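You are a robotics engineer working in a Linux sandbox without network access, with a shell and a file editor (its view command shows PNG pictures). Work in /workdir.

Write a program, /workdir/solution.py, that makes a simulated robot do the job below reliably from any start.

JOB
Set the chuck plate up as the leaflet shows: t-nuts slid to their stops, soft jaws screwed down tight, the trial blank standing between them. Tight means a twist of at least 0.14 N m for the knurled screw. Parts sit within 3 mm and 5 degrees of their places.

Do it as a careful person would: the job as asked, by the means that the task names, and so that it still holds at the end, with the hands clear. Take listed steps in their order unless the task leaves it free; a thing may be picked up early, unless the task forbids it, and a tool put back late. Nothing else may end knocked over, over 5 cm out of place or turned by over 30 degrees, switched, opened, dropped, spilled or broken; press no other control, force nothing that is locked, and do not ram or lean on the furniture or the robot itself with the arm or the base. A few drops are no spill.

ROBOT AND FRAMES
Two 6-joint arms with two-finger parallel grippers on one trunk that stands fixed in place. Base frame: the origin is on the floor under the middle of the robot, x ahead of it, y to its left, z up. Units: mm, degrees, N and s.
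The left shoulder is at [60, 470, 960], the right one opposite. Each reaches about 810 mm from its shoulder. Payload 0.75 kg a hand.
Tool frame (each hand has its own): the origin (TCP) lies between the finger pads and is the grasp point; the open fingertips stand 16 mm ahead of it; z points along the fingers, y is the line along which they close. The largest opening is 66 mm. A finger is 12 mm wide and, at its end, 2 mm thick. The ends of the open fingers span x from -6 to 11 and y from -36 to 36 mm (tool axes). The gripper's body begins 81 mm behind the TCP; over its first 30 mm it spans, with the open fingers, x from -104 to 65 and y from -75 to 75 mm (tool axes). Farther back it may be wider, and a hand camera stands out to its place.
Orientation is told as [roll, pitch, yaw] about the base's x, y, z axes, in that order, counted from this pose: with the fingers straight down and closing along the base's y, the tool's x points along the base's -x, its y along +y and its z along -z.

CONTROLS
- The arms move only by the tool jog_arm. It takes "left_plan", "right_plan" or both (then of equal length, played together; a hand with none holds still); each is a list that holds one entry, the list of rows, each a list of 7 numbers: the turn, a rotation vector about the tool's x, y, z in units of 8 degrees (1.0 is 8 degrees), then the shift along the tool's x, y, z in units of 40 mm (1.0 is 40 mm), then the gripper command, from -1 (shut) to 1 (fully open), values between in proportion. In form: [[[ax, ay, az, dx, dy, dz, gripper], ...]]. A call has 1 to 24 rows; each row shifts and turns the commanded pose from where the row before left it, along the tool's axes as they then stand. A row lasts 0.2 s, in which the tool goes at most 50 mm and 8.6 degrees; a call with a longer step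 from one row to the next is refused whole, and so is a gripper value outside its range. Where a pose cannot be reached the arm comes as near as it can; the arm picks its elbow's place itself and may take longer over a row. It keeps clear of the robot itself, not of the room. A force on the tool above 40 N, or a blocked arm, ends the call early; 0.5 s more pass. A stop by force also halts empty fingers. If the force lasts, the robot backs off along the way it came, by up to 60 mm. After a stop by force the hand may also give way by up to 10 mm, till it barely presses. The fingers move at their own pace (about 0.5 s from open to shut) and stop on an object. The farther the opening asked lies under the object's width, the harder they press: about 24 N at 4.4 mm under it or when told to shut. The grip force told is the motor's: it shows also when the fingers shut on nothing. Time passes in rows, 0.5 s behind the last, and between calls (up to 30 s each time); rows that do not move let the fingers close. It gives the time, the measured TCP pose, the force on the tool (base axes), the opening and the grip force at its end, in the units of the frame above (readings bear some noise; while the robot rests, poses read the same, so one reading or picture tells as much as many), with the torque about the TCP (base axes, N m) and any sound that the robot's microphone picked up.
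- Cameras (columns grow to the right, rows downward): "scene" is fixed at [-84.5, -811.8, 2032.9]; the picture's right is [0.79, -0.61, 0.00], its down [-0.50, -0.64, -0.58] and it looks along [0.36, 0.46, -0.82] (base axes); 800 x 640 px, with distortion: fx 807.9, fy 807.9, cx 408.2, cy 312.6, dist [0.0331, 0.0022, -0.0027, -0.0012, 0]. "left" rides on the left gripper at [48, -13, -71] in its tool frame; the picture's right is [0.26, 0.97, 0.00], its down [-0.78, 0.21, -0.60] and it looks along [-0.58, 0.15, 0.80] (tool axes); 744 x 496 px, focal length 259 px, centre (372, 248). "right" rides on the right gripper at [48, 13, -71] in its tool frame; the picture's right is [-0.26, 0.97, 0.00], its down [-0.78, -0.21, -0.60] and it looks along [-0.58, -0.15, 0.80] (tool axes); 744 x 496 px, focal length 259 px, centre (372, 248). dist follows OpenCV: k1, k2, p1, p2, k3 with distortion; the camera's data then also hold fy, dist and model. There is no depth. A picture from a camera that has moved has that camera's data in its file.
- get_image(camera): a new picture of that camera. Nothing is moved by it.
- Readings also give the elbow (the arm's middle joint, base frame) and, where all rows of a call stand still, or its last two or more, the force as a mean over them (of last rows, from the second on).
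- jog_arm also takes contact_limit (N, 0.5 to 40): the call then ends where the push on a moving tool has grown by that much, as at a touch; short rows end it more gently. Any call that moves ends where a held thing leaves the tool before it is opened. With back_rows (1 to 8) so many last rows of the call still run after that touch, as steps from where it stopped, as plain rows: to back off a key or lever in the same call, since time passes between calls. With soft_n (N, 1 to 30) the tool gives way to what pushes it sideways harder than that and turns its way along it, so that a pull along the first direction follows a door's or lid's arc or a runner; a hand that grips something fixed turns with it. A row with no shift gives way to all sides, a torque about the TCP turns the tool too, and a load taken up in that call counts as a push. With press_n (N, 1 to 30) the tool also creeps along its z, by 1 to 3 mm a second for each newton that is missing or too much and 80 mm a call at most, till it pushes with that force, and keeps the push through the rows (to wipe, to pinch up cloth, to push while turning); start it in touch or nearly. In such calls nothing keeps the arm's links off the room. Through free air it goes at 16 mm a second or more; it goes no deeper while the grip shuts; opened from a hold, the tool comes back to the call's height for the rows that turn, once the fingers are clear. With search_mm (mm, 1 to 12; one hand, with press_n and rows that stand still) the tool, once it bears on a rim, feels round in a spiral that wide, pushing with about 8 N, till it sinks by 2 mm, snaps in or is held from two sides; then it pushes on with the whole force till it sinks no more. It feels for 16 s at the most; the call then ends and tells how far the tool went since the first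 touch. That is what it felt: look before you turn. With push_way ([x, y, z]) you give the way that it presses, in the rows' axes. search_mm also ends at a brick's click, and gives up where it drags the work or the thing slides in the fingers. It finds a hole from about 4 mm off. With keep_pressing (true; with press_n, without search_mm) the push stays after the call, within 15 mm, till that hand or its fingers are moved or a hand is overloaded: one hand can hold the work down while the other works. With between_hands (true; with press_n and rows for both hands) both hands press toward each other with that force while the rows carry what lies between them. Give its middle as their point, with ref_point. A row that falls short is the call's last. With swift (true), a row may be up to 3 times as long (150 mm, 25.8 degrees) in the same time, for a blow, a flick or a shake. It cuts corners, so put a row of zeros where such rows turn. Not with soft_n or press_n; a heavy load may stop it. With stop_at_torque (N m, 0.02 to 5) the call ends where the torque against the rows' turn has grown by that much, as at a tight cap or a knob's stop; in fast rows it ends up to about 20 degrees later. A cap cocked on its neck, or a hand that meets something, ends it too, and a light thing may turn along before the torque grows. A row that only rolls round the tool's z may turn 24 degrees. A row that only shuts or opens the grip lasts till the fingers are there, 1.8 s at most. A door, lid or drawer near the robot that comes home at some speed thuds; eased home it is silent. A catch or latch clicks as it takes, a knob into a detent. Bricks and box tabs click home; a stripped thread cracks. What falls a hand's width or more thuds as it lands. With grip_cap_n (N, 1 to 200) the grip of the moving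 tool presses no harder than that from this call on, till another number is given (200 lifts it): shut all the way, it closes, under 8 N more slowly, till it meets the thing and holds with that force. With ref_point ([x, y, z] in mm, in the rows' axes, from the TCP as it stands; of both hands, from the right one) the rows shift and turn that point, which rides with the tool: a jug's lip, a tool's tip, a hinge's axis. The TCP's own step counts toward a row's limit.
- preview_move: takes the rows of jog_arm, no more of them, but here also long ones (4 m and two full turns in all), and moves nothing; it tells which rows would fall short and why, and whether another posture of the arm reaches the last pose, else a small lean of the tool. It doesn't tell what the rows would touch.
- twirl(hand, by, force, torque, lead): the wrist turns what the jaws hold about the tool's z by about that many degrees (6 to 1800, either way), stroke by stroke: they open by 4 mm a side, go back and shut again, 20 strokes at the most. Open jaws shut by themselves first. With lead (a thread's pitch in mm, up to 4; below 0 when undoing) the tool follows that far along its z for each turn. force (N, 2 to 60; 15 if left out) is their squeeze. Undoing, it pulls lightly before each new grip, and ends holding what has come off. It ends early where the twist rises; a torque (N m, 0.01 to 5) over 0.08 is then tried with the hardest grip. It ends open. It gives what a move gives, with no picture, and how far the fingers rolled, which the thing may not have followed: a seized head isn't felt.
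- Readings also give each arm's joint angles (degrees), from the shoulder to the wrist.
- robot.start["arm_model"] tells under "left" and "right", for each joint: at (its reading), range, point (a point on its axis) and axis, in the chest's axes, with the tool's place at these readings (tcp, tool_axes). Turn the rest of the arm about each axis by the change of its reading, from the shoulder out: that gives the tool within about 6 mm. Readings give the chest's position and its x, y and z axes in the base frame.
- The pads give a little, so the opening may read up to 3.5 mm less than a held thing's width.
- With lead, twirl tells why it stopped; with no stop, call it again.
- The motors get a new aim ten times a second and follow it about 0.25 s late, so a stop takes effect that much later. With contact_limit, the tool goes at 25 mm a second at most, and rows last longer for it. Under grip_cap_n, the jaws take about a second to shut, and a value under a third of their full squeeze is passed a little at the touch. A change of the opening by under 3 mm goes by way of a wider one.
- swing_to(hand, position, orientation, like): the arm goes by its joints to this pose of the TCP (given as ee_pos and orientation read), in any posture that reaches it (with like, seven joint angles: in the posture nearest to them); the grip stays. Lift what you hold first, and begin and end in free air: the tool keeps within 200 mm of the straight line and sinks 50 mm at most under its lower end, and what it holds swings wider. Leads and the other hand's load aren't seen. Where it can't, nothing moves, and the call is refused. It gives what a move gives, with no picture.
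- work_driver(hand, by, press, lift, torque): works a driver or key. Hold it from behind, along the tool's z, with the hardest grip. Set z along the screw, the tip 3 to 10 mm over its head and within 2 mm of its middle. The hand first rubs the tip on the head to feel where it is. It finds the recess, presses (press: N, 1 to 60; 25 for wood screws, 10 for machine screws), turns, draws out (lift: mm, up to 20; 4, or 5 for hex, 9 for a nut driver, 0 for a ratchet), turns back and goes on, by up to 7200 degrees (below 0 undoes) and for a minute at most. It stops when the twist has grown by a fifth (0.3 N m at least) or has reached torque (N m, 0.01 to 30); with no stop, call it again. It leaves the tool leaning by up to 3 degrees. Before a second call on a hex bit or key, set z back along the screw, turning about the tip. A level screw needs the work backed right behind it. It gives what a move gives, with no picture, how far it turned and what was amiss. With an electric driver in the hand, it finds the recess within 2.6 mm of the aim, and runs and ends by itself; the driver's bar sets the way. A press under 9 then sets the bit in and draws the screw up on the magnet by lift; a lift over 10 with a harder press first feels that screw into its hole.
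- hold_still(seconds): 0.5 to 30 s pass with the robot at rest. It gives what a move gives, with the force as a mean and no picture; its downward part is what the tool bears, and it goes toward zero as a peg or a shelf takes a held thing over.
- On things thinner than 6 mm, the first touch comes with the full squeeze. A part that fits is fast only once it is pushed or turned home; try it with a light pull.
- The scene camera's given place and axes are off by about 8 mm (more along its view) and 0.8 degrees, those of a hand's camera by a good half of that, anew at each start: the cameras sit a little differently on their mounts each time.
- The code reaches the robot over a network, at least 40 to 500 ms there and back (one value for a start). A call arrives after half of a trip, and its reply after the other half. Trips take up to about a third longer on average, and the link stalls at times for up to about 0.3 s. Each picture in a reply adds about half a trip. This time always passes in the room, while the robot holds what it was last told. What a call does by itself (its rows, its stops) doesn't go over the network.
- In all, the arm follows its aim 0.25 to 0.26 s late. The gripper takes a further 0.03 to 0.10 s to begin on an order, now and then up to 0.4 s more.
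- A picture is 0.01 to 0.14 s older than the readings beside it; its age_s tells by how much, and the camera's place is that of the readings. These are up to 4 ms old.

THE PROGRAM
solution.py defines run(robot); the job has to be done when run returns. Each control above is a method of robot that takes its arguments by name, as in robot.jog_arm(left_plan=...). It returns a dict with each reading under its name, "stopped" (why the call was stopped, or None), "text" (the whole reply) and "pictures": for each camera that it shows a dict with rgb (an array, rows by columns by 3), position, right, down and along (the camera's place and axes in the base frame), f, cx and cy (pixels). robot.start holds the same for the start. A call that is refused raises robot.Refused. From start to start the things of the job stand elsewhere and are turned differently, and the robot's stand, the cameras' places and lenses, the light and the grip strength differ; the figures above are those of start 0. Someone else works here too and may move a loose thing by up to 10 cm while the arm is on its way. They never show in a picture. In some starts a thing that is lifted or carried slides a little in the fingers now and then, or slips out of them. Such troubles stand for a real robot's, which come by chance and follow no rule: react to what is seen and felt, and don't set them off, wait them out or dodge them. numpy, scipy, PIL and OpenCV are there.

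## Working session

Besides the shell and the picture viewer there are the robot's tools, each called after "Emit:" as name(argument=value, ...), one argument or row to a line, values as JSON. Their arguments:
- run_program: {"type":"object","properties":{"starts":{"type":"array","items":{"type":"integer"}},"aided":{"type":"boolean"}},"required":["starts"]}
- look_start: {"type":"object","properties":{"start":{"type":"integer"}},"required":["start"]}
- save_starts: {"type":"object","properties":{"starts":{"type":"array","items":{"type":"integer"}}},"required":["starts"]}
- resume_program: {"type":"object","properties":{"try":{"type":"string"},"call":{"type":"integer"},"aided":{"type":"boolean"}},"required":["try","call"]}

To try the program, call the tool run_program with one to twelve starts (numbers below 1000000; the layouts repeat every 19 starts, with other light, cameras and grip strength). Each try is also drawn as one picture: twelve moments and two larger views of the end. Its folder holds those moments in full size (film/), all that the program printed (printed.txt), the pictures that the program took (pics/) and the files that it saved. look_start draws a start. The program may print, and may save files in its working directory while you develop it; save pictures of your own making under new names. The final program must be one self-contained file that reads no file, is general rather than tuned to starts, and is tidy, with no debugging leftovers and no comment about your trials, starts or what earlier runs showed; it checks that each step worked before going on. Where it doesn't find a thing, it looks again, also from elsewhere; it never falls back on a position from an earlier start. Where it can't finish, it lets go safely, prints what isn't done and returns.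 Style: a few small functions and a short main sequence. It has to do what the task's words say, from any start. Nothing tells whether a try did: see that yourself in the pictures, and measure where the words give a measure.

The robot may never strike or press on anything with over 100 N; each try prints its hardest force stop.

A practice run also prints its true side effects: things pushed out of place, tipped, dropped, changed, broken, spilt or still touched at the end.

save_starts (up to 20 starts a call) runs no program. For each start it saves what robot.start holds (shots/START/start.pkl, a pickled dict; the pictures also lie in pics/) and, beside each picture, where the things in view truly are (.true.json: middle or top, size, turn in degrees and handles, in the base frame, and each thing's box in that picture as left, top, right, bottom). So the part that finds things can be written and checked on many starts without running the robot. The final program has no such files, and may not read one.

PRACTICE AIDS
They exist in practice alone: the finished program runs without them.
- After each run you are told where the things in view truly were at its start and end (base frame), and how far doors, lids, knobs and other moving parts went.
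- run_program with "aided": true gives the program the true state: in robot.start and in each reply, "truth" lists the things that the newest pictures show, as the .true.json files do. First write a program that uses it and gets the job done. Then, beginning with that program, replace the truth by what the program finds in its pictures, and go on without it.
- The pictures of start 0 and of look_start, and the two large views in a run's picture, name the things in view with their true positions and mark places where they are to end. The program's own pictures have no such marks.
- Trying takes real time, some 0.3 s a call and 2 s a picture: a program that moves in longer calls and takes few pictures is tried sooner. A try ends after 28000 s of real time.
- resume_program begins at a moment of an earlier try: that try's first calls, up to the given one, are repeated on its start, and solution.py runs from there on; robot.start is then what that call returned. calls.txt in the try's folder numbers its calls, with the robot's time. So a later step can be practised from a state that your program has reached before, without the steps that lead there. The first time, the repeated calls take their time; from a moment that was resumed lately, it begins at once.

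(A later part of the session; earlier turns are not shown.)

```bash
cd /workdir && ls && wc -l src/*.py dev/*.py && cat src/a_geometry.py src/b_shapes.py
```

```text
dev
pics
runs
shots
solution.py
src
start0
v
  107 src/a_geometry.py
  119 src/b_shapes.py
  159 src/c_vision.py
  225 src/d_arm.py
   74 src/e_find.py
  145 src/f_bench.py
   14 dev/an.py
   33 dev/base0.py
   15 dev/crop.py
   30 dev/dbg.py
   35 dev/e1.py
   19 dev/e2.py
   44 dev/e3.py
   26 dev/e4.py
   53 dev/e5.py
   26 dev/e6.py
   10 dev/f1.py
   57 dev/f2.py
   16 dev/g1.py
   28 dev/g2.py
   48 dev/g3.py
   12 dev/k1.py
   30 dev/k2.py
   22 dev/kin.py
   13 dev/lib.py
   17 dev/m1.py
    9 dev/mont.py
   21 dev/reach.py
    9 dev/show.py
    3 dev/stub.py
    6 dev/t.py
   18 dev/t2.py
   25 dev/t3.py
   31 dev/t4.py
   12 dev/t5.py
   16 dev/top.py
   57 dev/v1.py
 1584 total
"""Set up the chuck plate: t-nuts, soft jaws, knurled screws and the trial blank.

The left hand does the fitting, the right hand passes it what lies out of its reach. Each arm
calibrates itself from what its camera sees. Poses are 4 x 4 matrices; units are mm and degrees.
"""
import itertools

import cv2
import numpy as np
from scipy.spatial import ConvexHull
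from scipy.spatial.transform import Rotation

TABLE = 740.0       # heights of the mat, the plate's face and its rails
FACE = 766.0
RAIL = 782.0
PLATE_RADIUS = 106.0
SEAT = 66.0         # distance of a nut at its stop from the plate's middle
MOUTH = 118.0       # the same for a nut just in front of its slot
REACH = 594.0       # comfortable distance from shoulder to wrist


class Trouble(Exception):
    """A step did not work."""


# ---------------------------------------------------------------- geometry

def shift(x=0.0, y=0.0, z=0.0):
    pose = np.eye(4)
    pose[:3, 3] = x, y, z
    return pose


def turn(x=0.0, y=0.0, z=0.0):
    pose = np.eye(4)
    pose[:3, :3] = cv2.Rodrigues(np.radians([x, y, z], dtype=float))[0]
    return pose


def twist(six):
    return shift(*six[:3]) @ turn(*six[3:])


def untwist(pose):
    return np.r_[pose[:3, 3], Rotation.from_matrix(pose[:3, :3]).as_rotvec(degrees=True)]


def flat(x, y, z, yaw):
    return shift(x, y, z) @ turn(z=yaw)


def inverse(pose):
    return np.linalg.inv(pose)


def apply(pose, points):
    return np.asarray(points, float) @ pose[:3, :3].T + pose[:3, 3]


def bearing(vector):
    return np.degrees(np.arctan2(vector[1], vector[0]))


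def yaw_of(pose):
    return bearing(pose[:2, 0])


def wrap(angle, period=360):
    return (angle + period / 2) % period - period / 2


def apart(a, b):
    """Horizontal distance between two poses."""
    return np.linalg.norm(a[:2, 3] - b[:2, 3])


def unit(vectors):
    return vectors / np.maximum(np.linalg.norm(vectors, axis=-1, keepdims=True), 1e-9)


DOWN = turn(y=180)              # fingers straight down, the camera looking along +x
TIPS = shift(3.2, 0, 15.5)      # the middle between the fingertips in the tool frame
UPPER_ARM, ELBOW_OFFSET, FOREARM, HAND = 300.0, 59.5, 300.0, 199.7


def forward(q):
    """Tool pose relative to the shoulder at the joint angles q."""
    return (turn(z=q[0]) @ turn(y=q[1]) @ shift(ELBOW_OFFSET, 0, UPPER_ARM) @ turn(y=q[2])
            @ shift(z=FOREARM) @ turn(z=q[3]) @ turn(y=q[4]) @ turn(z=q[5]) @ shift(z=HAND))


def wrist_of(tool):
    return tool[:3, 3] - HAND * tool[:3, 2]


def joints(tool):
    """Joint angles for a tool pose relative to the shoulder; stretched where it is too far."""
    wrist, upper = wrist_of(tool), np.hypot(UPPER_ARM, ELBOW_OFFSET)
    bend = np.arccos(np.clip((wrist @ wrist - upper ** 2 - FOREARM ** 2) / (2 * upper * FOREARM), -1, 1))
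    offset = np.arctan2(ELBOW_OFFSET, UPPER_ARM)
    lift = (np.arctan2(np.hypot(*wrist[:2]), wrist[2]) - offset
            - np.arctan2(FOREARM * np.sin(bend), upper + FOREARM * np.cos(bend)))
    q = [bearing(wrist), np.degrees(lift), np.degrees(bend + offset)]
    rest = (inverse(turn(z=q[0]) @ turn(y=q[1] + q[2])) @ tool)[:3, :3]
    return np.r_[q, Rotation.from_matrix(rest).as_euler("ZYZ", degrees=True)]


# ---------------------------------------------------------------- shapes of the parts

def circle(radius, count=36):
    angles = np.linspace(0, 2 * np.pi, count, endpoint=False)
    return radius * np.c_[np.cos(angles), np.sin(angles)]


def oblong(length, width, corner):
    x, y = length / 2, width / 2
    return np.array([(a * u, b * v) for a in (-1, 1) for b in (-1, 1)
                     for u, v in ((x - corner, y), (x, y - corner))])


def layer(outline, z):
    return np.c_[outline, np.full(len(outline), float(z))]


def solid(*layers):
    """A convex body through the given (outline, height) layers."""
    return ConvexHull(np.vstack([layer(*each) for each in layers]))


def along_edge(a, b, first, second):
    """Rows of point, direction and the normals of the two faces that meet at an edge."""
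    count = max(1, round(np.linalg.norm(b - a) / 1.5))
    direction = unit(b - a) * (1 if (b - a) @ np.cross(first, second) >= 0 else -1)
    return [np.r_[a + (b - a) * (i + 0.5) / count, direction, first, second] for i in range(count)]


class Shape:
    """Convex bodies, seen by their outline, and closed lines drawn on their top."""

    def __init__(self, solids, lines=(), dark=False):
        self.solids, self.dark = solids, dark
        self.corners = np.vstack([body.points for body in solids])
        rows = []
        for body in solids:
            normals = body.equations[:, :3]
            for i, others in enumerate(body.neighbors):
                for k, j in enumerate(others):
                    if i < j and normals[i] @ normals[j] < 0.9999:
                        rows += along_edge(*body.points[np.delete(body.simplices[i], k)], normals[i], normals[j])
        for line in lines:
            for a, b in zip(line, np.roll(line, 1, axis=0)):
                rows += along_edge(a, b, (0, 0, 1), (0, 0, -1))
        self.edges = np.array(rows).reshape(-1, 4, 3)

    def hides(self, points, eye):
        """Which points lie behind or inside the bodies as seen from the eye."""
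        hidden = np.zeros(len(points), bool)
        for body in self.solids:
            normals = body.equations[:, :3]
            height = points @ normals.T + body.equations[:, 3] + 0.3
            rate = (eye - points) @ normals.T
            meet = -height / np.where(rate == 0, 1e-9, rate)
            hidden |= np.where(rate < 0, meet, 0).max(1).clip(0) < np.where(rate >= 0, meet, 1).min(1)
        return hidden

    def outline(self, eye, above=-np.inf):
        """Points and directions (anticlockwise) of the edges that show from the eye."""
        points, directions, first, second = self.edges.transpose(1, 0, 2)
        facing = np.sign(((eye - points) * first).sum(1))
        shows = (facing * ((eye - points) * second).sum(1) < 0) & (points[:, 2] > above)
        shows[shows] = ~self.hides(points[shows], eye)
        return points[shows], (directions * facing[:, None])[shows]


def finger_shape(gap):
    """Both fingers in the tool frame: a wedge and a round root each."""
    bodies = []
    for side in (-1, 1):
        wedge = [(-1.7, 0, 15.5), (8.1, 0, 15.5), (8.1, 2.4, 15.5), (-1.7, 2.4, 15.5),
                 (-22.9, 5.9, -44.5), (20.6, 5.9, -44.5), (20.6, 27.7, -44.5), (-22.9, 27.7, -44.5)]
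        root = [(x, y, z) for y in (5, 25)
                for x, z in ((-23, -44), (20, -38), (26.5, -43), (29.5, -50), (27, -62), (-21, -62))]
        bodies += [ConvexHull((np.array(part) + (0, gap / 2, 0)) * (1, side, 1)) for part in (wedge, root)]
    return Shape(bodies, dark=True)


def nut_shape():
    flange, neck = oblong(35.5, 25.2, 2.2), oblong(35.5, 18, 1.4)
    return Shape([solid((flange, 0), (flange, 10.4)), solid((neck, 1), (neck, 27), (oblong(33.5, 16, 0), 28))],
                 [layer(circle(6.15), 28)])


def jaw_shape():
    side = np.array([(29.5, 17.15), (-31.2, 17.15), (-38.9, 8.4), (-38.1, 4.2)])
    outline = np.vstack([side, side[::-1] * (1, -1)])
    return Shape([solid((outline, 0), (outline, 33))], [layer(outline, 34), layer(circle(6.6), 34)])


def screw_shape():
    return Shape([solid((circle(5), 0), (circle(6), 1), (circle(6), 31)),
                  solid((circle(9.35), 29), (circle(9.35), 39.7), (circle(8), 41))], [layer(circle(5.7), 41)])


def blank_shape():
    return Shape([solid((circle(25, 48), 0), (circle(25, 48), 74))], [layer(circle(24.1, 48), 75)])


class Kind:
    """A sort of part: its shape, standing on z = 0 with its hole on the z axis, and how it is held."""

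    def __init__(self, name, shape, hole, period, width, depth, weight, radius, base=TABLE, hidden=-1):
        self.name, self.shape, self.hole, self.period = name, shape, hole, period
        self.base, self.hidden = base, hidden
        self.width, self.depth, self.weight, self.radius = width, depth, weight, radius
        self.height = shape.corners[:, 2].max()


NUT = Kind("t-nut", nut_shape(), hole=6, period=180, width=18, depth=8, weight=1.0, radius=22)
JAW = Kind("soft jaw", jaw_shape(), hole=6.5, period=360, width=35, depth=18, weight=2.5, radius=41)
SCREW = Kind("screw", screw_shape(), hole=5.8, period=0, width=19, depth=9, weight=0.4, radius=10,
             base=744.5, hidden=27)
BLANK = Kind("blank", blank_shape(), hole=0, period=0, width=50, depth=22, weight=4.0, radius=25)
RINGS = np.array([apply(turn(z=cover) @ shift(72) @ turn(z=ring), (17, 0, 0.4))
                  for cover in (60, 180, 300) for ring in (45, 135, 225, 315)])
```

```bash
cd /workdir && cat src/c_vision.py src/d_arm.py
```

```text
# ---------------------------------------------------------------- pictures

def camera_pose(picture):
    pose = shift(*picture["position"])
    pose[:3, :3] = Rotation.from_matrix(np.c_[picture["right"], picture["down"], picture["along"]]).as_matrix()
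    return pose


class View:
    """A hand camera's picture. Poses given to it are in the camera's frame."""

    def __init__(self, picture):
        self.colour = cv2.GaussianBlur(picture["rgb"].astype(np.float32), (0, 0), 0.7)
        self.grey = np.log(picture["rgb"].astype(np.float32).mean(2) + 8)
        self.green = (np.log(self.colour + 8) @ np.float32([-0.5, 1, -0.5]))
        self.focal, self.centre = picture["f"], np.array([picture["cx"], picture["cy"]])
        self.clear = np.zeros(self.grey.shape, np.uint8)
        self.clear[3:-3, 3:-3] = 1

    def pixels(self, points):
        return points[..., :2] / np.maximum(points[..., 2:], 1) * self.focal + self.centre

    def sample(self, image, pixels):
        return cv2.remap(image, pixels.astype(np.float32), None, cv2.INTER_LINEAR)

    def shows(self, points):
        """Which points are in the picture and not covered."""
        if not len(points):
            return np.zeros(0, bool)
        return (self.sample(self.clear, self.pixels(points)[None])[0] > 0) & (points[:, 2] > 1)

    def cover(self, shape, pose):
        """Rule out the part of the picture that the shape takes up."""
        for body in shape.solids:
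            hull = cv2.convexHull(self.pixels(apply(pose, body.points)).round().astype(np.int32))
            cv2.fillConvexPoly(self.clear, hull, 0)
            cv2.polylines(self.clear, [hull], True, 0, 5)

    def mat(self):
        """Which pixels show the green mat."""
        green = cv2.GaussianBlur(self.green, (0, 0), 1.5)
        level = max(np.percentile(green[self.clear > 0], 85), 0.15)
        light = np.percentile(self.grey[self.clear > 0], 60)
        return np.uint8((green > 0.55 * level) & (self.grey > light - 0.8))

    def plane(self, pose, half, step):
        """A square grid in the pose's x-y plane and its pixels."""
        ticks = np.arange(-half, half + step / 2, step)
        grid = np.dstack([*np.meshgrid(ticks, ticks), np.zeros((len(ticks),) * 2)])
        return grid, self.pixels(apply(pose, grid))

    def spots(self, image, pose, half, step, profile, radius, least):
        """Points of the pose's x-y plane round which the image follows profile(distance)."""
        grid, pixels = self.plane(pose, half, step)
        top = self.sample(image, pixels)
        top -= top.mean()
        ticks = np.arange(-int(radius / step), int(radius / step) + 1) * step
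        distance = np.hypot(*np.meshgrid(ticks, ticks))
        disc = (distance <= radius).astype(np.float32)
        pattern = (profile(distance) - profile(distance)[disc > 0].mean()) * disc
        spread = cv2.filter2D(top * top, -1, disc) - cv2.filter2D(top, -1, disc) ** 2 / disc.sum()
        score = cv2.filter2D(top, -1, pattern / np.linalg.norm(pattern))
        score /= np.sqrt(spread.clip(0) + disc.sum() * 0.015 ** 2)
        peak = (score == cv2.dilate(score, disc.astype(np.uint8))) & (score > least)
        peak &= cv2.erode(self.sample(self.clear, pixels), np.ones((5, 5)), borderValue=0) > 0
        rows, cols = np.nonzero(peak)
        points = grid[rows, cols]
        for axis, (dr, dc) in enumerate(((0, 1), (1, 0))):
            before, after = score[rows - dr, cols - dc], score[rows + dr, cols + dc]
            points[:, axis] += step * (after - before) / (4 * score[rows, cols] - 2 * (before + after) + 1e-9)
        return points

    def edges(self, shape, pose, reach, above=-np.inf):
        """Match the shape's outline to the nearest edges in the picture."""
        points, directions = shape.outline(inverse(pose)[:3, 3], above)
        keep = self.shows(apply(pose, points))
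        points, directions = points[keep], directions[keep]
        if len(points) < 12:
            return None
        at = self.pixels(apply(pose, points))
        along = self.pixels(apply(pose, points + directions)) - at
        weight = np.linalg.norm(along, axis=1).clip(0, 3) / 3
        along = unit(along)
        across = along[:, ::-1] * (-1, 1)
        steps = np.arange(-reach - 1.5, reach + 1.6, 0.5)
        line = at[:, None] + steps[:, None] * across[:, None]
        values = sum(self.sample(self.colour, line + side * along[:, None]) for side in (-1, 0, 1)) / 3
        rise, steps = values[:, 4:] - values[:, :-4], steps[2:-2]
        change = np.linalg.norm(rise.clip(0) if shape.dark else rise, axis=2)
        contrast = change / (np.linalg.norm(values[:, 2:-2], axis=2) + 30)
        peak = (change[:, 1:-1] >= change[:, :-2]) & (change[:, 1:-1] > change[:, 2:])
        merit = peak * np.sqrt((contrast[:, 1:-1] - 0.03).clip(0)) * np.exp(-0.5 * (steps[1:-1] / reach) ** 2)
        row, best = np.arange(len(at)), merit.argmax(1) + 1
        before, here, after = (change[row, best + k] for k in (-1, 0, 1))
        offset = steps[best] + (0.25 * (after - before) / (2 * here - before - after + 1e-6)).clip(-0.5, 0.5)
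        strength = (merit.max(1) > 0) * ((contrast[row, best] - 0.03) / 0.07).clip(0, 1)
        score = np.average(strength * np.exp(-2 * (offset / reach) ** 2), weights=weight)
        weight *= strength / max(1, weight.sum() / 40)
        return Matches(points, at + offset[:, None] * across, across, weight, score)

    def rings(self, plate, half, least):
        """The dark rings of the cover screws, as points on the plate's face."""
        return self.spots(self.grey, plate, half, 1 / 3, lambda r: -np.exp(-((r - 2.3) / 0.75) ** 2), 4.2, least)

    def ring_matches(self, plate, found, expected, tolerance):
        """Match found rings to those that the plate has."""
        if not len(found):
            return None
        distance = np.linalg.norm(found[:, None] - expected, axis=2)
        known = np.nonzero(distance.min(0) < tolerance)[0]
        if len(known) < 4:
            return None
        at = self.pixels(apply(plate, found[distance.argmin(0)[known]]))
        return Matches(RINGS[known].repeat(2, 0), at.repeat(2, 0), np.tile(np.eye(2), (len(known), 1)),
                       np.full(2 * len(known), 12.0), len(known))


class Matches:
    """Points of a thing and the pixels where they were seen, measured along given directions."""

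    def __init__(self, points, pixels, across, weight, score):
        self.points, self.pixels, self.across, self.weight, self.score = points, pixels, across, weight, score

    def misfit(self, view, pose):
        return ((view.pixels(apply(pose, self.points)) - self.pixels) * self.across).sum(1)


def adjust(view, matches, place, prior, spread, state, tolerance):
    """Robust Kalman update of a state from which place(state) gives a thing's pose in the view."""
    for _ in range(2):
        misfit = matches.misfit(view, place(state))
        slopes = np.array([matches.misfit(view, place(state + step)) - misfit
                           for step in np.eye(len(state)) * 1e-3]).T * 1e3
        weighted = slopes.T * matches.weight / (1 + (misfit / tolerance) ** 2) ** 2
        known = inverse(spread)
        after = inverse(known + weighted @ slopes)
        state = state - after @ (weighted @ misfit + known @ (state - prior))
    return state, after


def fit_shape(view, shape, place, prior, spread, state=None, reaches=(4, 3, 2, 2), above=-np.inf):
    """Draw the shape's outline onto the picture's edges; gives state, spread and the share that fits."""
    state = prior if state is None else state
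    for reach in reaches:
        matches = view.edges(shape, place(state), reach, above)
        if matches is None:
            return prior, spread, 0.0
        state, after = adjust(view, matches, place, prior, spread, state, reach * 0.6)
    matches = view.edges(shape, place(state), 2, above)
    return state, after, matches.score if matches else 0.0


def fit_pose(view, shape, pose, sigmas, **options):
    """The best pose near the given one, and its score."""
    state, _, score = fit_shape(view, shape, lambda x: pose @ twist(x), np.zeros(6),
                                np.diag(np.square(sigmas, dtype=float)), **options)
    return pose @ twist(state), score


# ---------------------------------------------------------------- arms

class Calibration:
    """Kalman filter for what an arm's readings miss, fed by its camera.

    The state: joint offsets, the stand's pose, sag, the camera's mount, a small rest that holds
    only near the last look, and the place and yaw of the thing that is being looked at.
    """
    JOINTS, STAND, SAG, MOUNT, REST, THING = (slice(*ends) for ends in
                                              ((0, 6), (6, 12), (12, 15), (15, 21), (21, 27), (27, 30)))
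    SIGMAS = np.array([1, 1, 1, 3, 2, 6, 4, 4, 5, 0.6, 0.6, 0.1, 0.6, 0.8, 0.8,
                       5, 5, 5, 0.4, 0.4, 0.4, 0.5, 0.5, 0.4, 0.12, 0.12, 0.1, 30, 30, 15])

    def __init__(self, shoulder, mount):
        self.shoulder, self.nominal_mount = shoulder, mount
        self.state, self.spread = np.zeros(len(self.SIGMAS)), np.diag(self.SIGMAS ** 2)

    def hand(self, q, state=None):
        state = self.state if state is None else state
        upper, fore, hand = np.sin(np.radians([q[1] + 11, q[1] + q[2], q[1] + q[2] + q[4]]))
        levers = 0.6 * (upper + fore) + 0.12 * hand - 1, fore + 0.2 * hand - 1, hand
        q = q + state[self.JOINTS]
        q[[1, 2, 4]] += state[self.SAG] * levers
        return self.shoulder @ twist(state[self.STAND]) @ forward(q) @ twist(state[self.REST])

    def mount(self, state=None):
        return self.nominal_mount @ twist((self.state if state is None else state)[self.MOUNT])

    def joints_for(self, pose):
        tool = inverse(self.shoulder) @ pose
        for _ in range(4):
            q = joints(tool)
            tool = forward(q) @ inverse(self.hand(q)) @ pose
        return joints(tool)

    def fade(self, part, keep):
        """Keep only that share of a part of the state."""
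        factor = np.ones(len(self.state))
        factor[part] = keep
        self.state = self.state * factor
        self.spread = self.spread * np.outer(factor, factor) + np.diag((1 - factor ** 2) * self.SIGMAS ** 2)


class Arm:
    """One arm with its fingers and its camera; poses are true poses of the tool."""

    def __init__(self, robot, name):
        self.robot, self.name, self.side = robot, name, 1 if name == "left" else -1
        self.shoulder = shift(60, 470 * self.side, 960)
        self.read(robot.start)
        self.aim = forward(self.q)
        mount = inverse(self.shoulder @ self.aim) @ camera_pose(robot.start["pictures"][name])
        self.model = Calibration(self.shoulder, mount)
        self.opening, self.load = 66.0, 0.0
        self.leads = np.zeros(6)            # which way each joint moved last
        self.slack = np.zeros((6, 3))       # learnt extra lead of the aim, by joint and way
        self.looked_from, self.watched = self.q, None
        self.knows_fingers, self.surveys = False, 0
        self.thing, self.hold = None, None  # what the hand holds, and its pose in the tool frame

    def read(self, reply):
        tool = shift(*reply[self.name + "_ee_pos"])
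        tool[:3, :3] = Rotation.from_euler("xyz", reply[self.name + "_orientation"], degrees=True).as_matrix()
        self.q = joints(inverse(self.shoulder) @ tool @ DOWN)
        self.gap, self.reply = reply[self.name + "_finger_gap"], reply

    def resync(self):
        """Set the commanded pose, which rows only change, to a known value. For free air."""
        position, orientation, like = (self.reply[self.name + key] for key in ("_ee_pos", "_orientation", "_joint angles"))
        self.read(self.reply)
        self.aim = forward(self.q)
        self.read(self.robot.swing_to(hand=self.name, position=list(position), orientation=list(orientation), like=list(like)))

    @property
    def pose(self):
        return self.model.hand(self.q)

    @property
    def camera(self):
        return self.camera_at(self.q)

    def camera_at(self, q):
        return self.model.hand(q) @ self.model.mount()

    def overreach(self, pose):
        """How far the wrist would be beyond its comfortable reach at a pose."""
        q = joints(inverse(self.shoulder) @ pose)
        return np.linalg.norm(wrist_of(forward(q) @ inverse(self.model.hand(q)) @ pose)) - REACH

    def reaches(self, pose):
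        q = self.model.joints_for(pose)
        return self.overreach(pose) <= 0 and abs(q[5]) < 168 and 20 < q[4] < 120 and q[1] < 66

    def lead(self, q):
        """How far the aim must lie from the joint angles q for friction and weight."""
        tool = forward(q)
        reach = np.hypot(*wrist_of(tool)[:2])
        band = np.array([0.11, 0.17 + 0.0013 * reach, 0.4, 0.15, 0.15, 0.15])
        sag = np.array([0, 0.375 + 0.0014 * reach, 0.375, 0, 0, 0]) + self.load * np.array([0, 0.1, 0.08, 0, 0, 0])
        return band * self.leads - sag + self.slack[range(6), self.leads.astype(int)]

    def send(self, aims, **options):
        """Run the aim through these poses, and tell why that stopped, if it did."""
        rows = []
        for aim in aims:
            step = untwist(inverse(self.aim) @ aim)
            parts = int(max(np.linalg.norm(step[:3]) / 49, np.linalg.norm(step[3:]) / 8.5)) + 1
            for k in range(parts):
                ahead = apply(turn(*-step[3:] * k / parts), step[:3])
                rows.append(np.r_[step[3:] / 8 / parts, ahead / 40 / parts, self.opening / 33 - 1].tolist())
            self.aim = aim
        for first in range(0, len(rows), 24):
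            reply = self.robot.jog_arm(**{self.name + "_plan": [rows[first:first + 24]]}, **options)
            self.read(reply)
            if reply["stopped"]:
                self.aim = forward(self.q)
                return reply["stopped"]
        return None

    def move(self, goal, step=32.0):
        """Go to the goal in a straight line, by about step mm a row."""
        start, end = self.q, self.model.joints_for(goal)
        a, b = forward(start), forward(end)
        rows = int(max(np.linalg.norm((b - a)[:3, 3]), 4.5 * abs(end - start)[3:].max()) / step) + 1
        last, aims = start, []
        for share in np.r_[np.arange(1, rows) / rows, 1 - 0.3 / rows, 1]:
            tool = forward(start + share * (end - start))
            tool[:3, 3] = (a + share * (b - a))[:3, 3]
            q = joints(tool)
            moves = abs(q - last) > 0.03
            self.leads = np.where(moves, np.sign(q - last), self.leads)
            last = np.where(moves, q, last)
            aims.append(forward(q + self.lead(q)))
        stopped = self.send(aims)
        if stopped:
            raise Trouble(f"the {self.name} arm was stopped: {stopped}")

    def miss(self, goal):
        return untwist(inverse(goal @ TIPS) @ self.pose @ TIPS)

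    def settle(self, goal, within=0.6, step=32.0):
        """Go to a goal in free air and correct what friction leaves."""
        for _ in range(6):
            self.move(goal, step)
            lacking = (joints(self.aim) - self.q - self.lead(self.q)).clip(-0.4, 0.4)
            self.slack[range(6), self.leads.astype(int)] += 0.7 * lacking
            miss = self.miss(goal)
            if np.linalg.norm(miss[:3]) < within and np.linalg.norm(miss[3:]) < within:
                return

    def lowest(self, pose):
        """Height of the lowest point of the fingertips and what they hold, at a pose."""
        points = TIPS[None, :3, 3] if self.thing is None else apply(self.hold, self.thing.kind.shape.corners)
        return apply(pose, points)[:, 2].min()

    def travel(self, goal, above=845.0):
        """Go to a pose, passing over everything lower than the given height."""
        start = self.pose
        if apart(start, goal) > 8 or np.linalg.norm(untwist(inverse(start) @ goal)[3:]) > 10:
            for pose in (start, goal):
                if self.lowest(pose) < above - 3:
                    self.move(drawn_in(self, shift(z=above - self.lowest(pose)) @ pose))
        self.move(goal)

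    def grip(self, opening):
        if opening != self.opening:
            self.opening = opening
            self.send([self.aim] * 2)

    def look(self):
        picture = self.robot.get_image(camera=self.name)["pictures"][self.name]
        self.q = joints(inverse(self.shoulder) @ camera_pose(picture) @ inverse(self.model.nominal_mount))
        self.model.fade(Calibration.REST, np.exp(-0.02 - np.linalg.norm(self.q - self.looked_from) / 30))
        self.looked_from = self.q
        return View(picture)

    def view(self):
        """A new picture with the fingers ruled out."""
        view = self.look()
        view.cover(finger_shape(self.gap), inverse(self.model.mount()))
        return view

    def find_fingers(self, view):
        """Work out where the camera sits from the outline of the fingers."""
        model = self.model
        state, spread, score = fit_shape(view, finger_shape(self.gap), lambda x: inverse(model.mount(x)), model.state,
                                         model.spread, reaches=(28, 20, 12, 8, 4, 2, 2), above=-28)
        if score > 0.85:
            model.state, model.spread, self.knows_fingers = state, spread, True

    def expect(self, thing):
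        """Take a thing's pose as known, so that looking at it ties this arm's frame to the other's."""
        part = Calibration.THING
        self.model.fade(part, 0)
        self.model.state[part] = *thing.pose[:2, 3], yaw_of(thing.pose)
        self.model.spread[part, part] = np.diag([2, 2, 0.5]) ** 2
        self.watched = thing

    def track(self, thing, rough, fit):
        """Refine a thing's rough pose and the calibration together.

        fit(place, prior, spread, guess) measures the picture and gives a state and its spread.
        """
        model, part = self.model, Calibration.THING
        seen = np.r_[rough[:2, 3], yaw_of(rough)]

        def place(x):
            return inverse(model.hand(self.q, x) @ model.mount(x)) @ flat(*x[part][:2], rough[2, 3], x[part][2])

        for fresh in ([True] if thing is not self.watched else [False, True]):
            if fresh:
                model.fade(part, 0)
                model.state[part] = seen
            guess = model.state.copy()
            guess[part] = seen[0], seen[1], guess[part][2] + wrap(seen[2] - guess[part][2])
            state, spread = fit(place, model.state, model.spread, guess)
            change = state - model.state
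            if change @ np.linalg.solve(model.spread, change) < 40:
                model.state, model.spread, self.watched = state, spread, thing
                thing.pose = flat(*state[part][:2], rough[2, 3], state[part][2])
                return True
        self.watched = None
        return False
```

```bash
cd /workdir && cat src/e_find.py src/f_bench.py; cat dev/m1.py dev/dbg.py dev/lib.py dev/show.py
```

```text
# ---------------------------------------------------------------- finding things

class Thing:
    def __init__(self, kind, pose):
        self.kind, self.pose = kind, pose


def find_parts(camera, view, kind, around, half, above=-np.inf):
    """Poses and scores of the parts of a kind that stand near a pose and at its height."""
    eye = inverse(camera)
    top = eye @ shift(*around[:3, 3]) @ shift(z=kind.height)
    if kind.hole:
        spots = view.spots(view.grey, top, half, 0.6, lambda r: np.tanh(r - kind.hole), kind.hole + 2.6, 0.7)
    else:
        spots = view.spots(view.green, top, half, 2, lambda r: np.tanh(r - kind.radius), kind.radius + 7, 0.55)
    found = []
    for spot in spots:
        poses = [eye @ flat(*(around[:3, 3] + spot), yaw) for yaw in range(0, max(kind.period, 1), 7)]
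        scores = [getattr(view.edges(kind.shape, pose, 5, above), "score", 0) for pose in poses]
        if max(scores) > 0.35:
            pose, score = fit_pose(view, kind.shape, poses[np.argmax(scores)], (3, 3, 2, 1, 1, 6), above=above)
            found.append((camera @ pose, score))
    return found


def track_part(arm, view, thing, rough, above=-np.inf):
    def fit(place, prior, spread, guess):
        return fit_shape(view, thing.kind.shape, place, prior, spread, guess, above=above)[:2]
    return arm.track(thing, rough, fit)


def match_ring_pattern(found, limit):
    """Shift, turn and scale, as complex numbers, that lay the plate's rings best on the found ones."""
    seen, rings = found[:, :2] @ (1, 1j), RINGS[:, :2] @ (1, 1j)
    best = 3.4, None
    for first, second in itertools.combinations(seen, 2):
        scales = (first - second) / (rings[:, None] - rings + 1e-9)
        offsets = first - scales * rings[:, None]
        likely = (abs(abs(scales) - 1) < 0.15) & (abs(np.angle(scales, deg=True)) < 61) & (abs(offsets) < limit)
        for scale, offset in zip(scales[likely], offsets[likely]):
            distance = abs(seen[:, None] - (scale * rings + offset)).min(0)
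            score = (1 - (distance / 5) ** 2).clip(0).sum()
            if score > best[0]:
                best = score, (offset, scale)
    return best[1]


def track_plate(arm, view, plate, limit=15):
    """Measure the plate, which lies within the limit of where it was, by the rings of its covers."""
    pose = inverse(arm.camera) @ plate.pose
    found = view.rings(pose, 95 + limit, 0.62)
    pattern = match_ring_pattern(found, limit)
    if pattern is None:
        return False
    offset, scale = pattern
    rough = flat(offset.real, offset.imag, 0, np.angle(scale, deg=True))
    expected = apply(rough, RINGS * abs(scale))
    matches = view.ring_matches(pose, found, expected, 6)
    if matches is None:
        return False
    pose, loose = pose @ rough, np.diag([20, 20, 20, 4, 4, 10]) ** 2
    state, _ = adjust(view, matches, lambda x: pose @ twist(x), np.zeros(6), loose, np.zeros(6), 30)
    pose = pose @ twist(adjust(view, matches, lambda x: pose @ twist(x), np.zeros(6), loose, state, 3)[0])
    matches = view.ring_matches(pose, view.rings(pose, 100, 0.7), RINGS, 1.5)
    if matches is None or matches.score < 5:
        return False

    def fit(place, prior, spread, guess):
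        for tolerance in (100, 3, 0.6):
            guess, after = adjust(view, matches, place, prior, spread, guess, tolerance)
        return guess, after
    return arm.track(plate, plate.pose @ rough, fit)


# ---------------------------------------------------------------- the bench

def tool_pose(x, y, z, heading, lean=0.0):
    """Tool pose with the fingertips at a point, leaning them towards the heading."""
    return flat(x, y, z, heading) @ turn(y=-lean) @ DOWN @ inverse(TIPS)


def drawn_in(arm, pose):
    """The pose, moved towards the shoulder as far as the arm needs it."""
    inward = shift(*4 * unit((arm.shoulder - pose)[:2, 3]))
    for _ in range(80):
        if arm.overreach(pose) <= 0:
            break
        pose = inward @ pose
    return pose


def heading_to(arm, pose):
    return bearing((pose - arm.shoulder)[:2, 3])


class Bench:
    """What is known of the table: the mat, the plate, the loose parts and the fitted ones."""
    CELL, CELLS = 4.0, 351

    def __init__(self, robot):
        self.left, self.right = Arm(robot, "left"), Arm(robot, "right")
        self.middle = shift(500, 0, TABLE)
        self.mat = np.zeros((self.CELLS, self.CELLS), bool)
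        self.plate = None
        self.loose, self.fitted, self.holder = [], {}, []
        self.surveys = 0

    def other(self, arm):
        return self.right if arm is self.left else self.left

    def slot(self, number, radius=SEAT, height=FACE):
        return self.plate.pose @ turn(z=120 * number) @ shift(radius, 0, height - FACE)

    def cells(self):
        ticks = (np.arange(self.CELLS) - self.CELLS // 2) * self.CELL
        return np.dstack(np.meshgrid(ticks, ticks)) + self.middle[:2, 3]

    def mat_in(self, view, camera):
        """Which cells of the table a view shows, and which of those as bare mat."""
        grid, pixels = view.plane(inverse(camera) @ self.middle, self.CELL * (self.CELLS // 2), self.CELL)
        away = np.linalg.norm(self.cells() - camera[:2, 3], axis=2)
        seen = (view.sample(view.clear, pixels) > 0) & (away < 1.6 * (camera[2, 3] - TABLE))
        seen &= apply(inverse(camera) @ self.middle, grid)[..., 2] > 1
        return seen, seen & (view.sample(view.mat(), pixels) > 0)

    def note(self, kind, pose):
        """Enter a loose part, unless it is known."""
        if not any(apart(pose, thing.pose) < 22 for thing in self.loose):
            self.loose.append(Thing(kind, flat(*pose[:2, 3], kind.base, yaw_of(pose))))
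            if kind is SCREW:
                self.holder.append(pose)


def park(arm):
    arm.travel(tool_pose(300, 420 * arm.side, 960, 0))


def scan(arm, turn_by=0.0):
    """Pictures of the arm's half of the table, with the joint angles they were taken at."""
    shots = []
    arm.grip(66)
    for x, y in ((260, 390), (400, 390), (530, 390), (520, 130), (400, 130), (260, 130)):
        pose = tool_pose(x, (y - 25) * arm.side + 40 + 3 * turn_by, 930, turn_by, 10)
        arm.travel(drawn_in(arm, pose))
        view = arm.look()
        if not arm.knows_fingers:
            arm.find_fingers(view)
        shots.append((view, arm.q))
    if not arm.knows_fingers:
        raise Trouble(f"the {arm.name} camera does not show its fingers")
    for view, _ in shots:
        view.cover(finger_shape(66), inverse(arm.model.mount()))
    return shots


def plate_candidates(bench, arm, shots):
    """Places where the pictures show a disc of the plate's size on the mat, the likeliest first."""
    seen, mat = (sum(part.astype(np.float32) for part in parts)
                 for parts in zip(*(bench.mat_in(view, arm.camera_at(q)) for view, q in shots)))
    distance = np.hypot(*np.mgrid[-40:41, -40:41]) * bench.CELL
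    disc, ring = np.float32(distance < 95), np.float32((distance > 130) & (distance < 160))
    bare, seen = mat / np.maximum(seen, 1), np.float32(seen > 0)
    score = (cv2.filter2D(bare, -1, ring) / np.maximum(cv2.filter2D(seen, -1, ring), ring.sum() / 2)
             + cv2.filter2D(seen - bare, -1, disc) / np.maximum(cv2.filter2D(seen, -1, disc), disc.sum() / 2))
    peaks = (score == cv2.dilate(score, np.ones((31, 31)))) & (score > 1.3)
    return bench.cells()[peaks][np.argsort(-score[peaks])][:3]


def study_plate(bench, arm, views, limit=15):
    """Look at the plate from several sides (heading, lean, height); gives how many looks found it."""
    found = 0
    for heading, lean, height in views:
        heading += heading_to(arm, bench.plate.pose)
        pose = tool_pose(*bench.plate.pose[:2, 3], height, heading, lean)
        pose = flat(0, 0, 0, heading) @ shift(-(height - FACE) * np.tan(np.radians(lean + 12))) @ turn(z=-heading) @ pose
        arm.travel(drawn_in(arm, pose))
        found += track_plate(arm, arm.view(), bench.plate, 15 if found else limit)
    return found


def find_plate(bench, shots):
    for x, y in plate_candidates(bench, bench.left, shots):
        bench.plate = Thing(None, flat(x, y, FACE, 0))
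        if study_plate(bench, bench.left, ((0, 0, 875), (55, 12, 865), (-55, -10, 865), (0, 18, 850)), 60) >= 2:
            return
    bench.plate = None
    raise Trouble("the plate was not found")


def read_shots(bench, arm, shots):
    """Enter the bare mat and the loose parts that the pictures show."""
    found = []
    for view, q in shots:
        camera = arm.camera_at(q)
        bench.mat |= bench.mat_in(view, camera)[1]
        below = apply(camera, (0, -30, 260))
        for kind in (NUT, JAW, SCREW, BLANK):
            for pose, score in find_parts(camera, view, kind, shift(*below[:2], kind.base), 240, kind.hidden):
                if score > 0.7 and apart(pose, bench.plate.pose) > PLATE_RADIUS:
                    found.append((score - apart(pose, camera) / 2000, kind, pose))
    for _, kind, pose in sorted(found, key=lambda each: -each[0]):
        bench.note(kind, pose)


def survey(bench, arm):
    """Look over the arm's half of the table; each survey looks from other places than the last."""
    park(bench.other(arm))
    shots = scan(arm, (0, 25, -25)[arm.surveys % 3])
    arm.surveys += 1
    if bench.plate is None:
        find_plate(bench, shots)
    elif arm is bench.right and arm.surveys == 1:
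        known = bench.plate.pose
        arm.expect(bench.plate)
        study_plate(bench, arm, ((0, 10, 860), (45, 0, 870), (-30, 20, 850)), 50)
        bench.plate.pose = known
    read_shots(bench, arm, shots)


def run(robot):
    bench=Bench(robot); rng=np.random.default_rng(int(robot.start['left_ee_pos'][0])); D=[]
    for A in (bench.right,bench.left): A.resync(); park(A)
    for A in (bench.right,bench.left):
      for i in range(9):
        a=rng.uniform(-45,-5)*A.side; r=rng.uniform(330,590)
        g=drawn_in(A,tool_pose(*apply(A.shoulder@turn(z=a),(r,0,0))[:2],rng.uniform(870,890),a+rng.uniform(-140,140),rng.uniform(-12,12)))
        def rec(tag,g,q0):
            D.append((A.name,tag,q0,A.q,joints(A.aim),A.leads.copy(),A.model.joints_for(g)))
        def still(tag,g):
            q0=A.q; A.send([A.aim]*3); rec(tag,g,q0)
        q0=A.q; A.travel(g); rec('travel',g,q0); still('still',g)
        for k,(d,st) in enumerate(((20,8),(20,8),(5,4),(2,4))):
            g=drawn_in(A,shift(*unit(rng.normal(size=3))*d)@g); q0=A.q; A.move(g,st); rec('m%d'%d,g,q0)
            if k==1: still('still2',g)
      park(A)
    _pk.dump(D,open('fric.pkl','wb'))


# ======== development wrapper ========
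import pickle as _pk, traceback as _tb, time as _time
_LOG=[]; _TRUTH={}
class _Rec:
    def __init__(s,r): s.r=r; s.start=r.start; s.Refused=r.Refused; s.n=0; s.t=0; s.npic=0; s.truth=r.start.get('truth',[]); s.last=r.start
    def __getattr__(s,k):
        f=getattr(s.r,k)
        def call(**kw):
            rep=f(**kw); s.n+=1; s.t=rep.get('time',s.t)
            d=dict(rep)
            if d.get('pictures'):
                s.npic+=1
                d['pictures']={c:{**p,'rgb':cv2.imencode('.png',p['rgb'])[1].tobytes()} for c,p in d['pictures'].items()}
                s.truth=rep.get('truth',[])
            else: s.last=rep
            _LOG.append((k,kw,d)); return rep
        return call
def _say(*a):
    _OUT.append('[%d %.0fs] '%(_R.n,_R.t)+' '.join(str(x) for x in a))
_OUT=[]
_run=run
def run(robot):
    global _R
    np.set_printoptions(suppress=True,linewidth=200,precision=2)
    _R=_Rec(robot)
    try: _run(_R)
    except Exception: _OUT.append(_tb.format_exc()); print(_tb.format_exc()[-600:])
    _pk.dump((dict(robot.start),_LOG),open('log.pkl','wb')); open('notes.txt','w').write('\n'.join(_OUT)+'\n')
import pickle,sys,glob,time,json
sys.path.insert(0,'/workdir/dev'); from mont import mont; from crop import crop
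for f in sorted(glob.glob('/workdir/src/*.py')): exec(compile(open(f).read(),f,'exec'))
np.set_printoptions(suppress=True,linewidth=200,precision=2)
def draw(rgb,view,items,box=None,k=3,gamma=.6):
    if box is None:
        uv=np.vstack([view.pixels(apply(T,s.corners)) for s,T in items]); c=(uv.min(0)+uv.max(0))/2; r=max(45,(uv.max(0)-uv.min(0)).max()/2+8)
        box=[int(max(0,c[0]-r)),int(max(0,c[1]-r)),int(min(744,c[0]+r)),int(min(496,c[1]+r))]; k=400/(2*r)
    im=np.ascontiguousarray(crop(rgb[...,::-1],*box,k,gamma,0))
    for s,T in items:
        P=s.outline(inverse(T)[:3,3])[0]; X=apply(T,P); ok=view.shows(X)
        for p,o in zip(view.pixels(X),ok): cv2.circle(im,tuple(((p-box[:2]+.5)*k).astype(int).tolist()),1,(0,0,255) if o else (255,128,0),-1)
    return im
import pickle,sys,cv2,numpy as np
sys.path.insert(0,'/workdir/dev'); from mont import mont
st,L=pickle.load(open(f'/workdir/runs/{sys.argv[1]}/log.pkl','rb'))
sel=eval(sys.argv[2]); sc=float(sys.argv[3]); cols=int(sys.argv[4]); box=eval(sys.argv[5]) if len(sys.argv)>5 else (0,0,744,496); ims=[]
for i,(k,kw,rep) in enumerate(L,1):
    if i in sel and rep.get('pictures'):
        p=list(rep['pictures'].values())[0]; im=cv2.imdecode(np.frombuffer(p['rgb'],np.uint8),1)[box[1]:box[3],box[0]:box[2],::-1]; im=(255*(im/255.)**.7).astype(np.uint8).copy()
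        im=cv2.resize(im,None,fx=sc,fy=sc,interpolation=cv2.INTER_CUBIC if sc>1 else cv2.INTER_AREA); cv2.putText(im,str(i),(4,18),0,.6,(0,255,255),2); ims.append(im)
mont(ims,cols,'/workdir/v/m.jpg')
```

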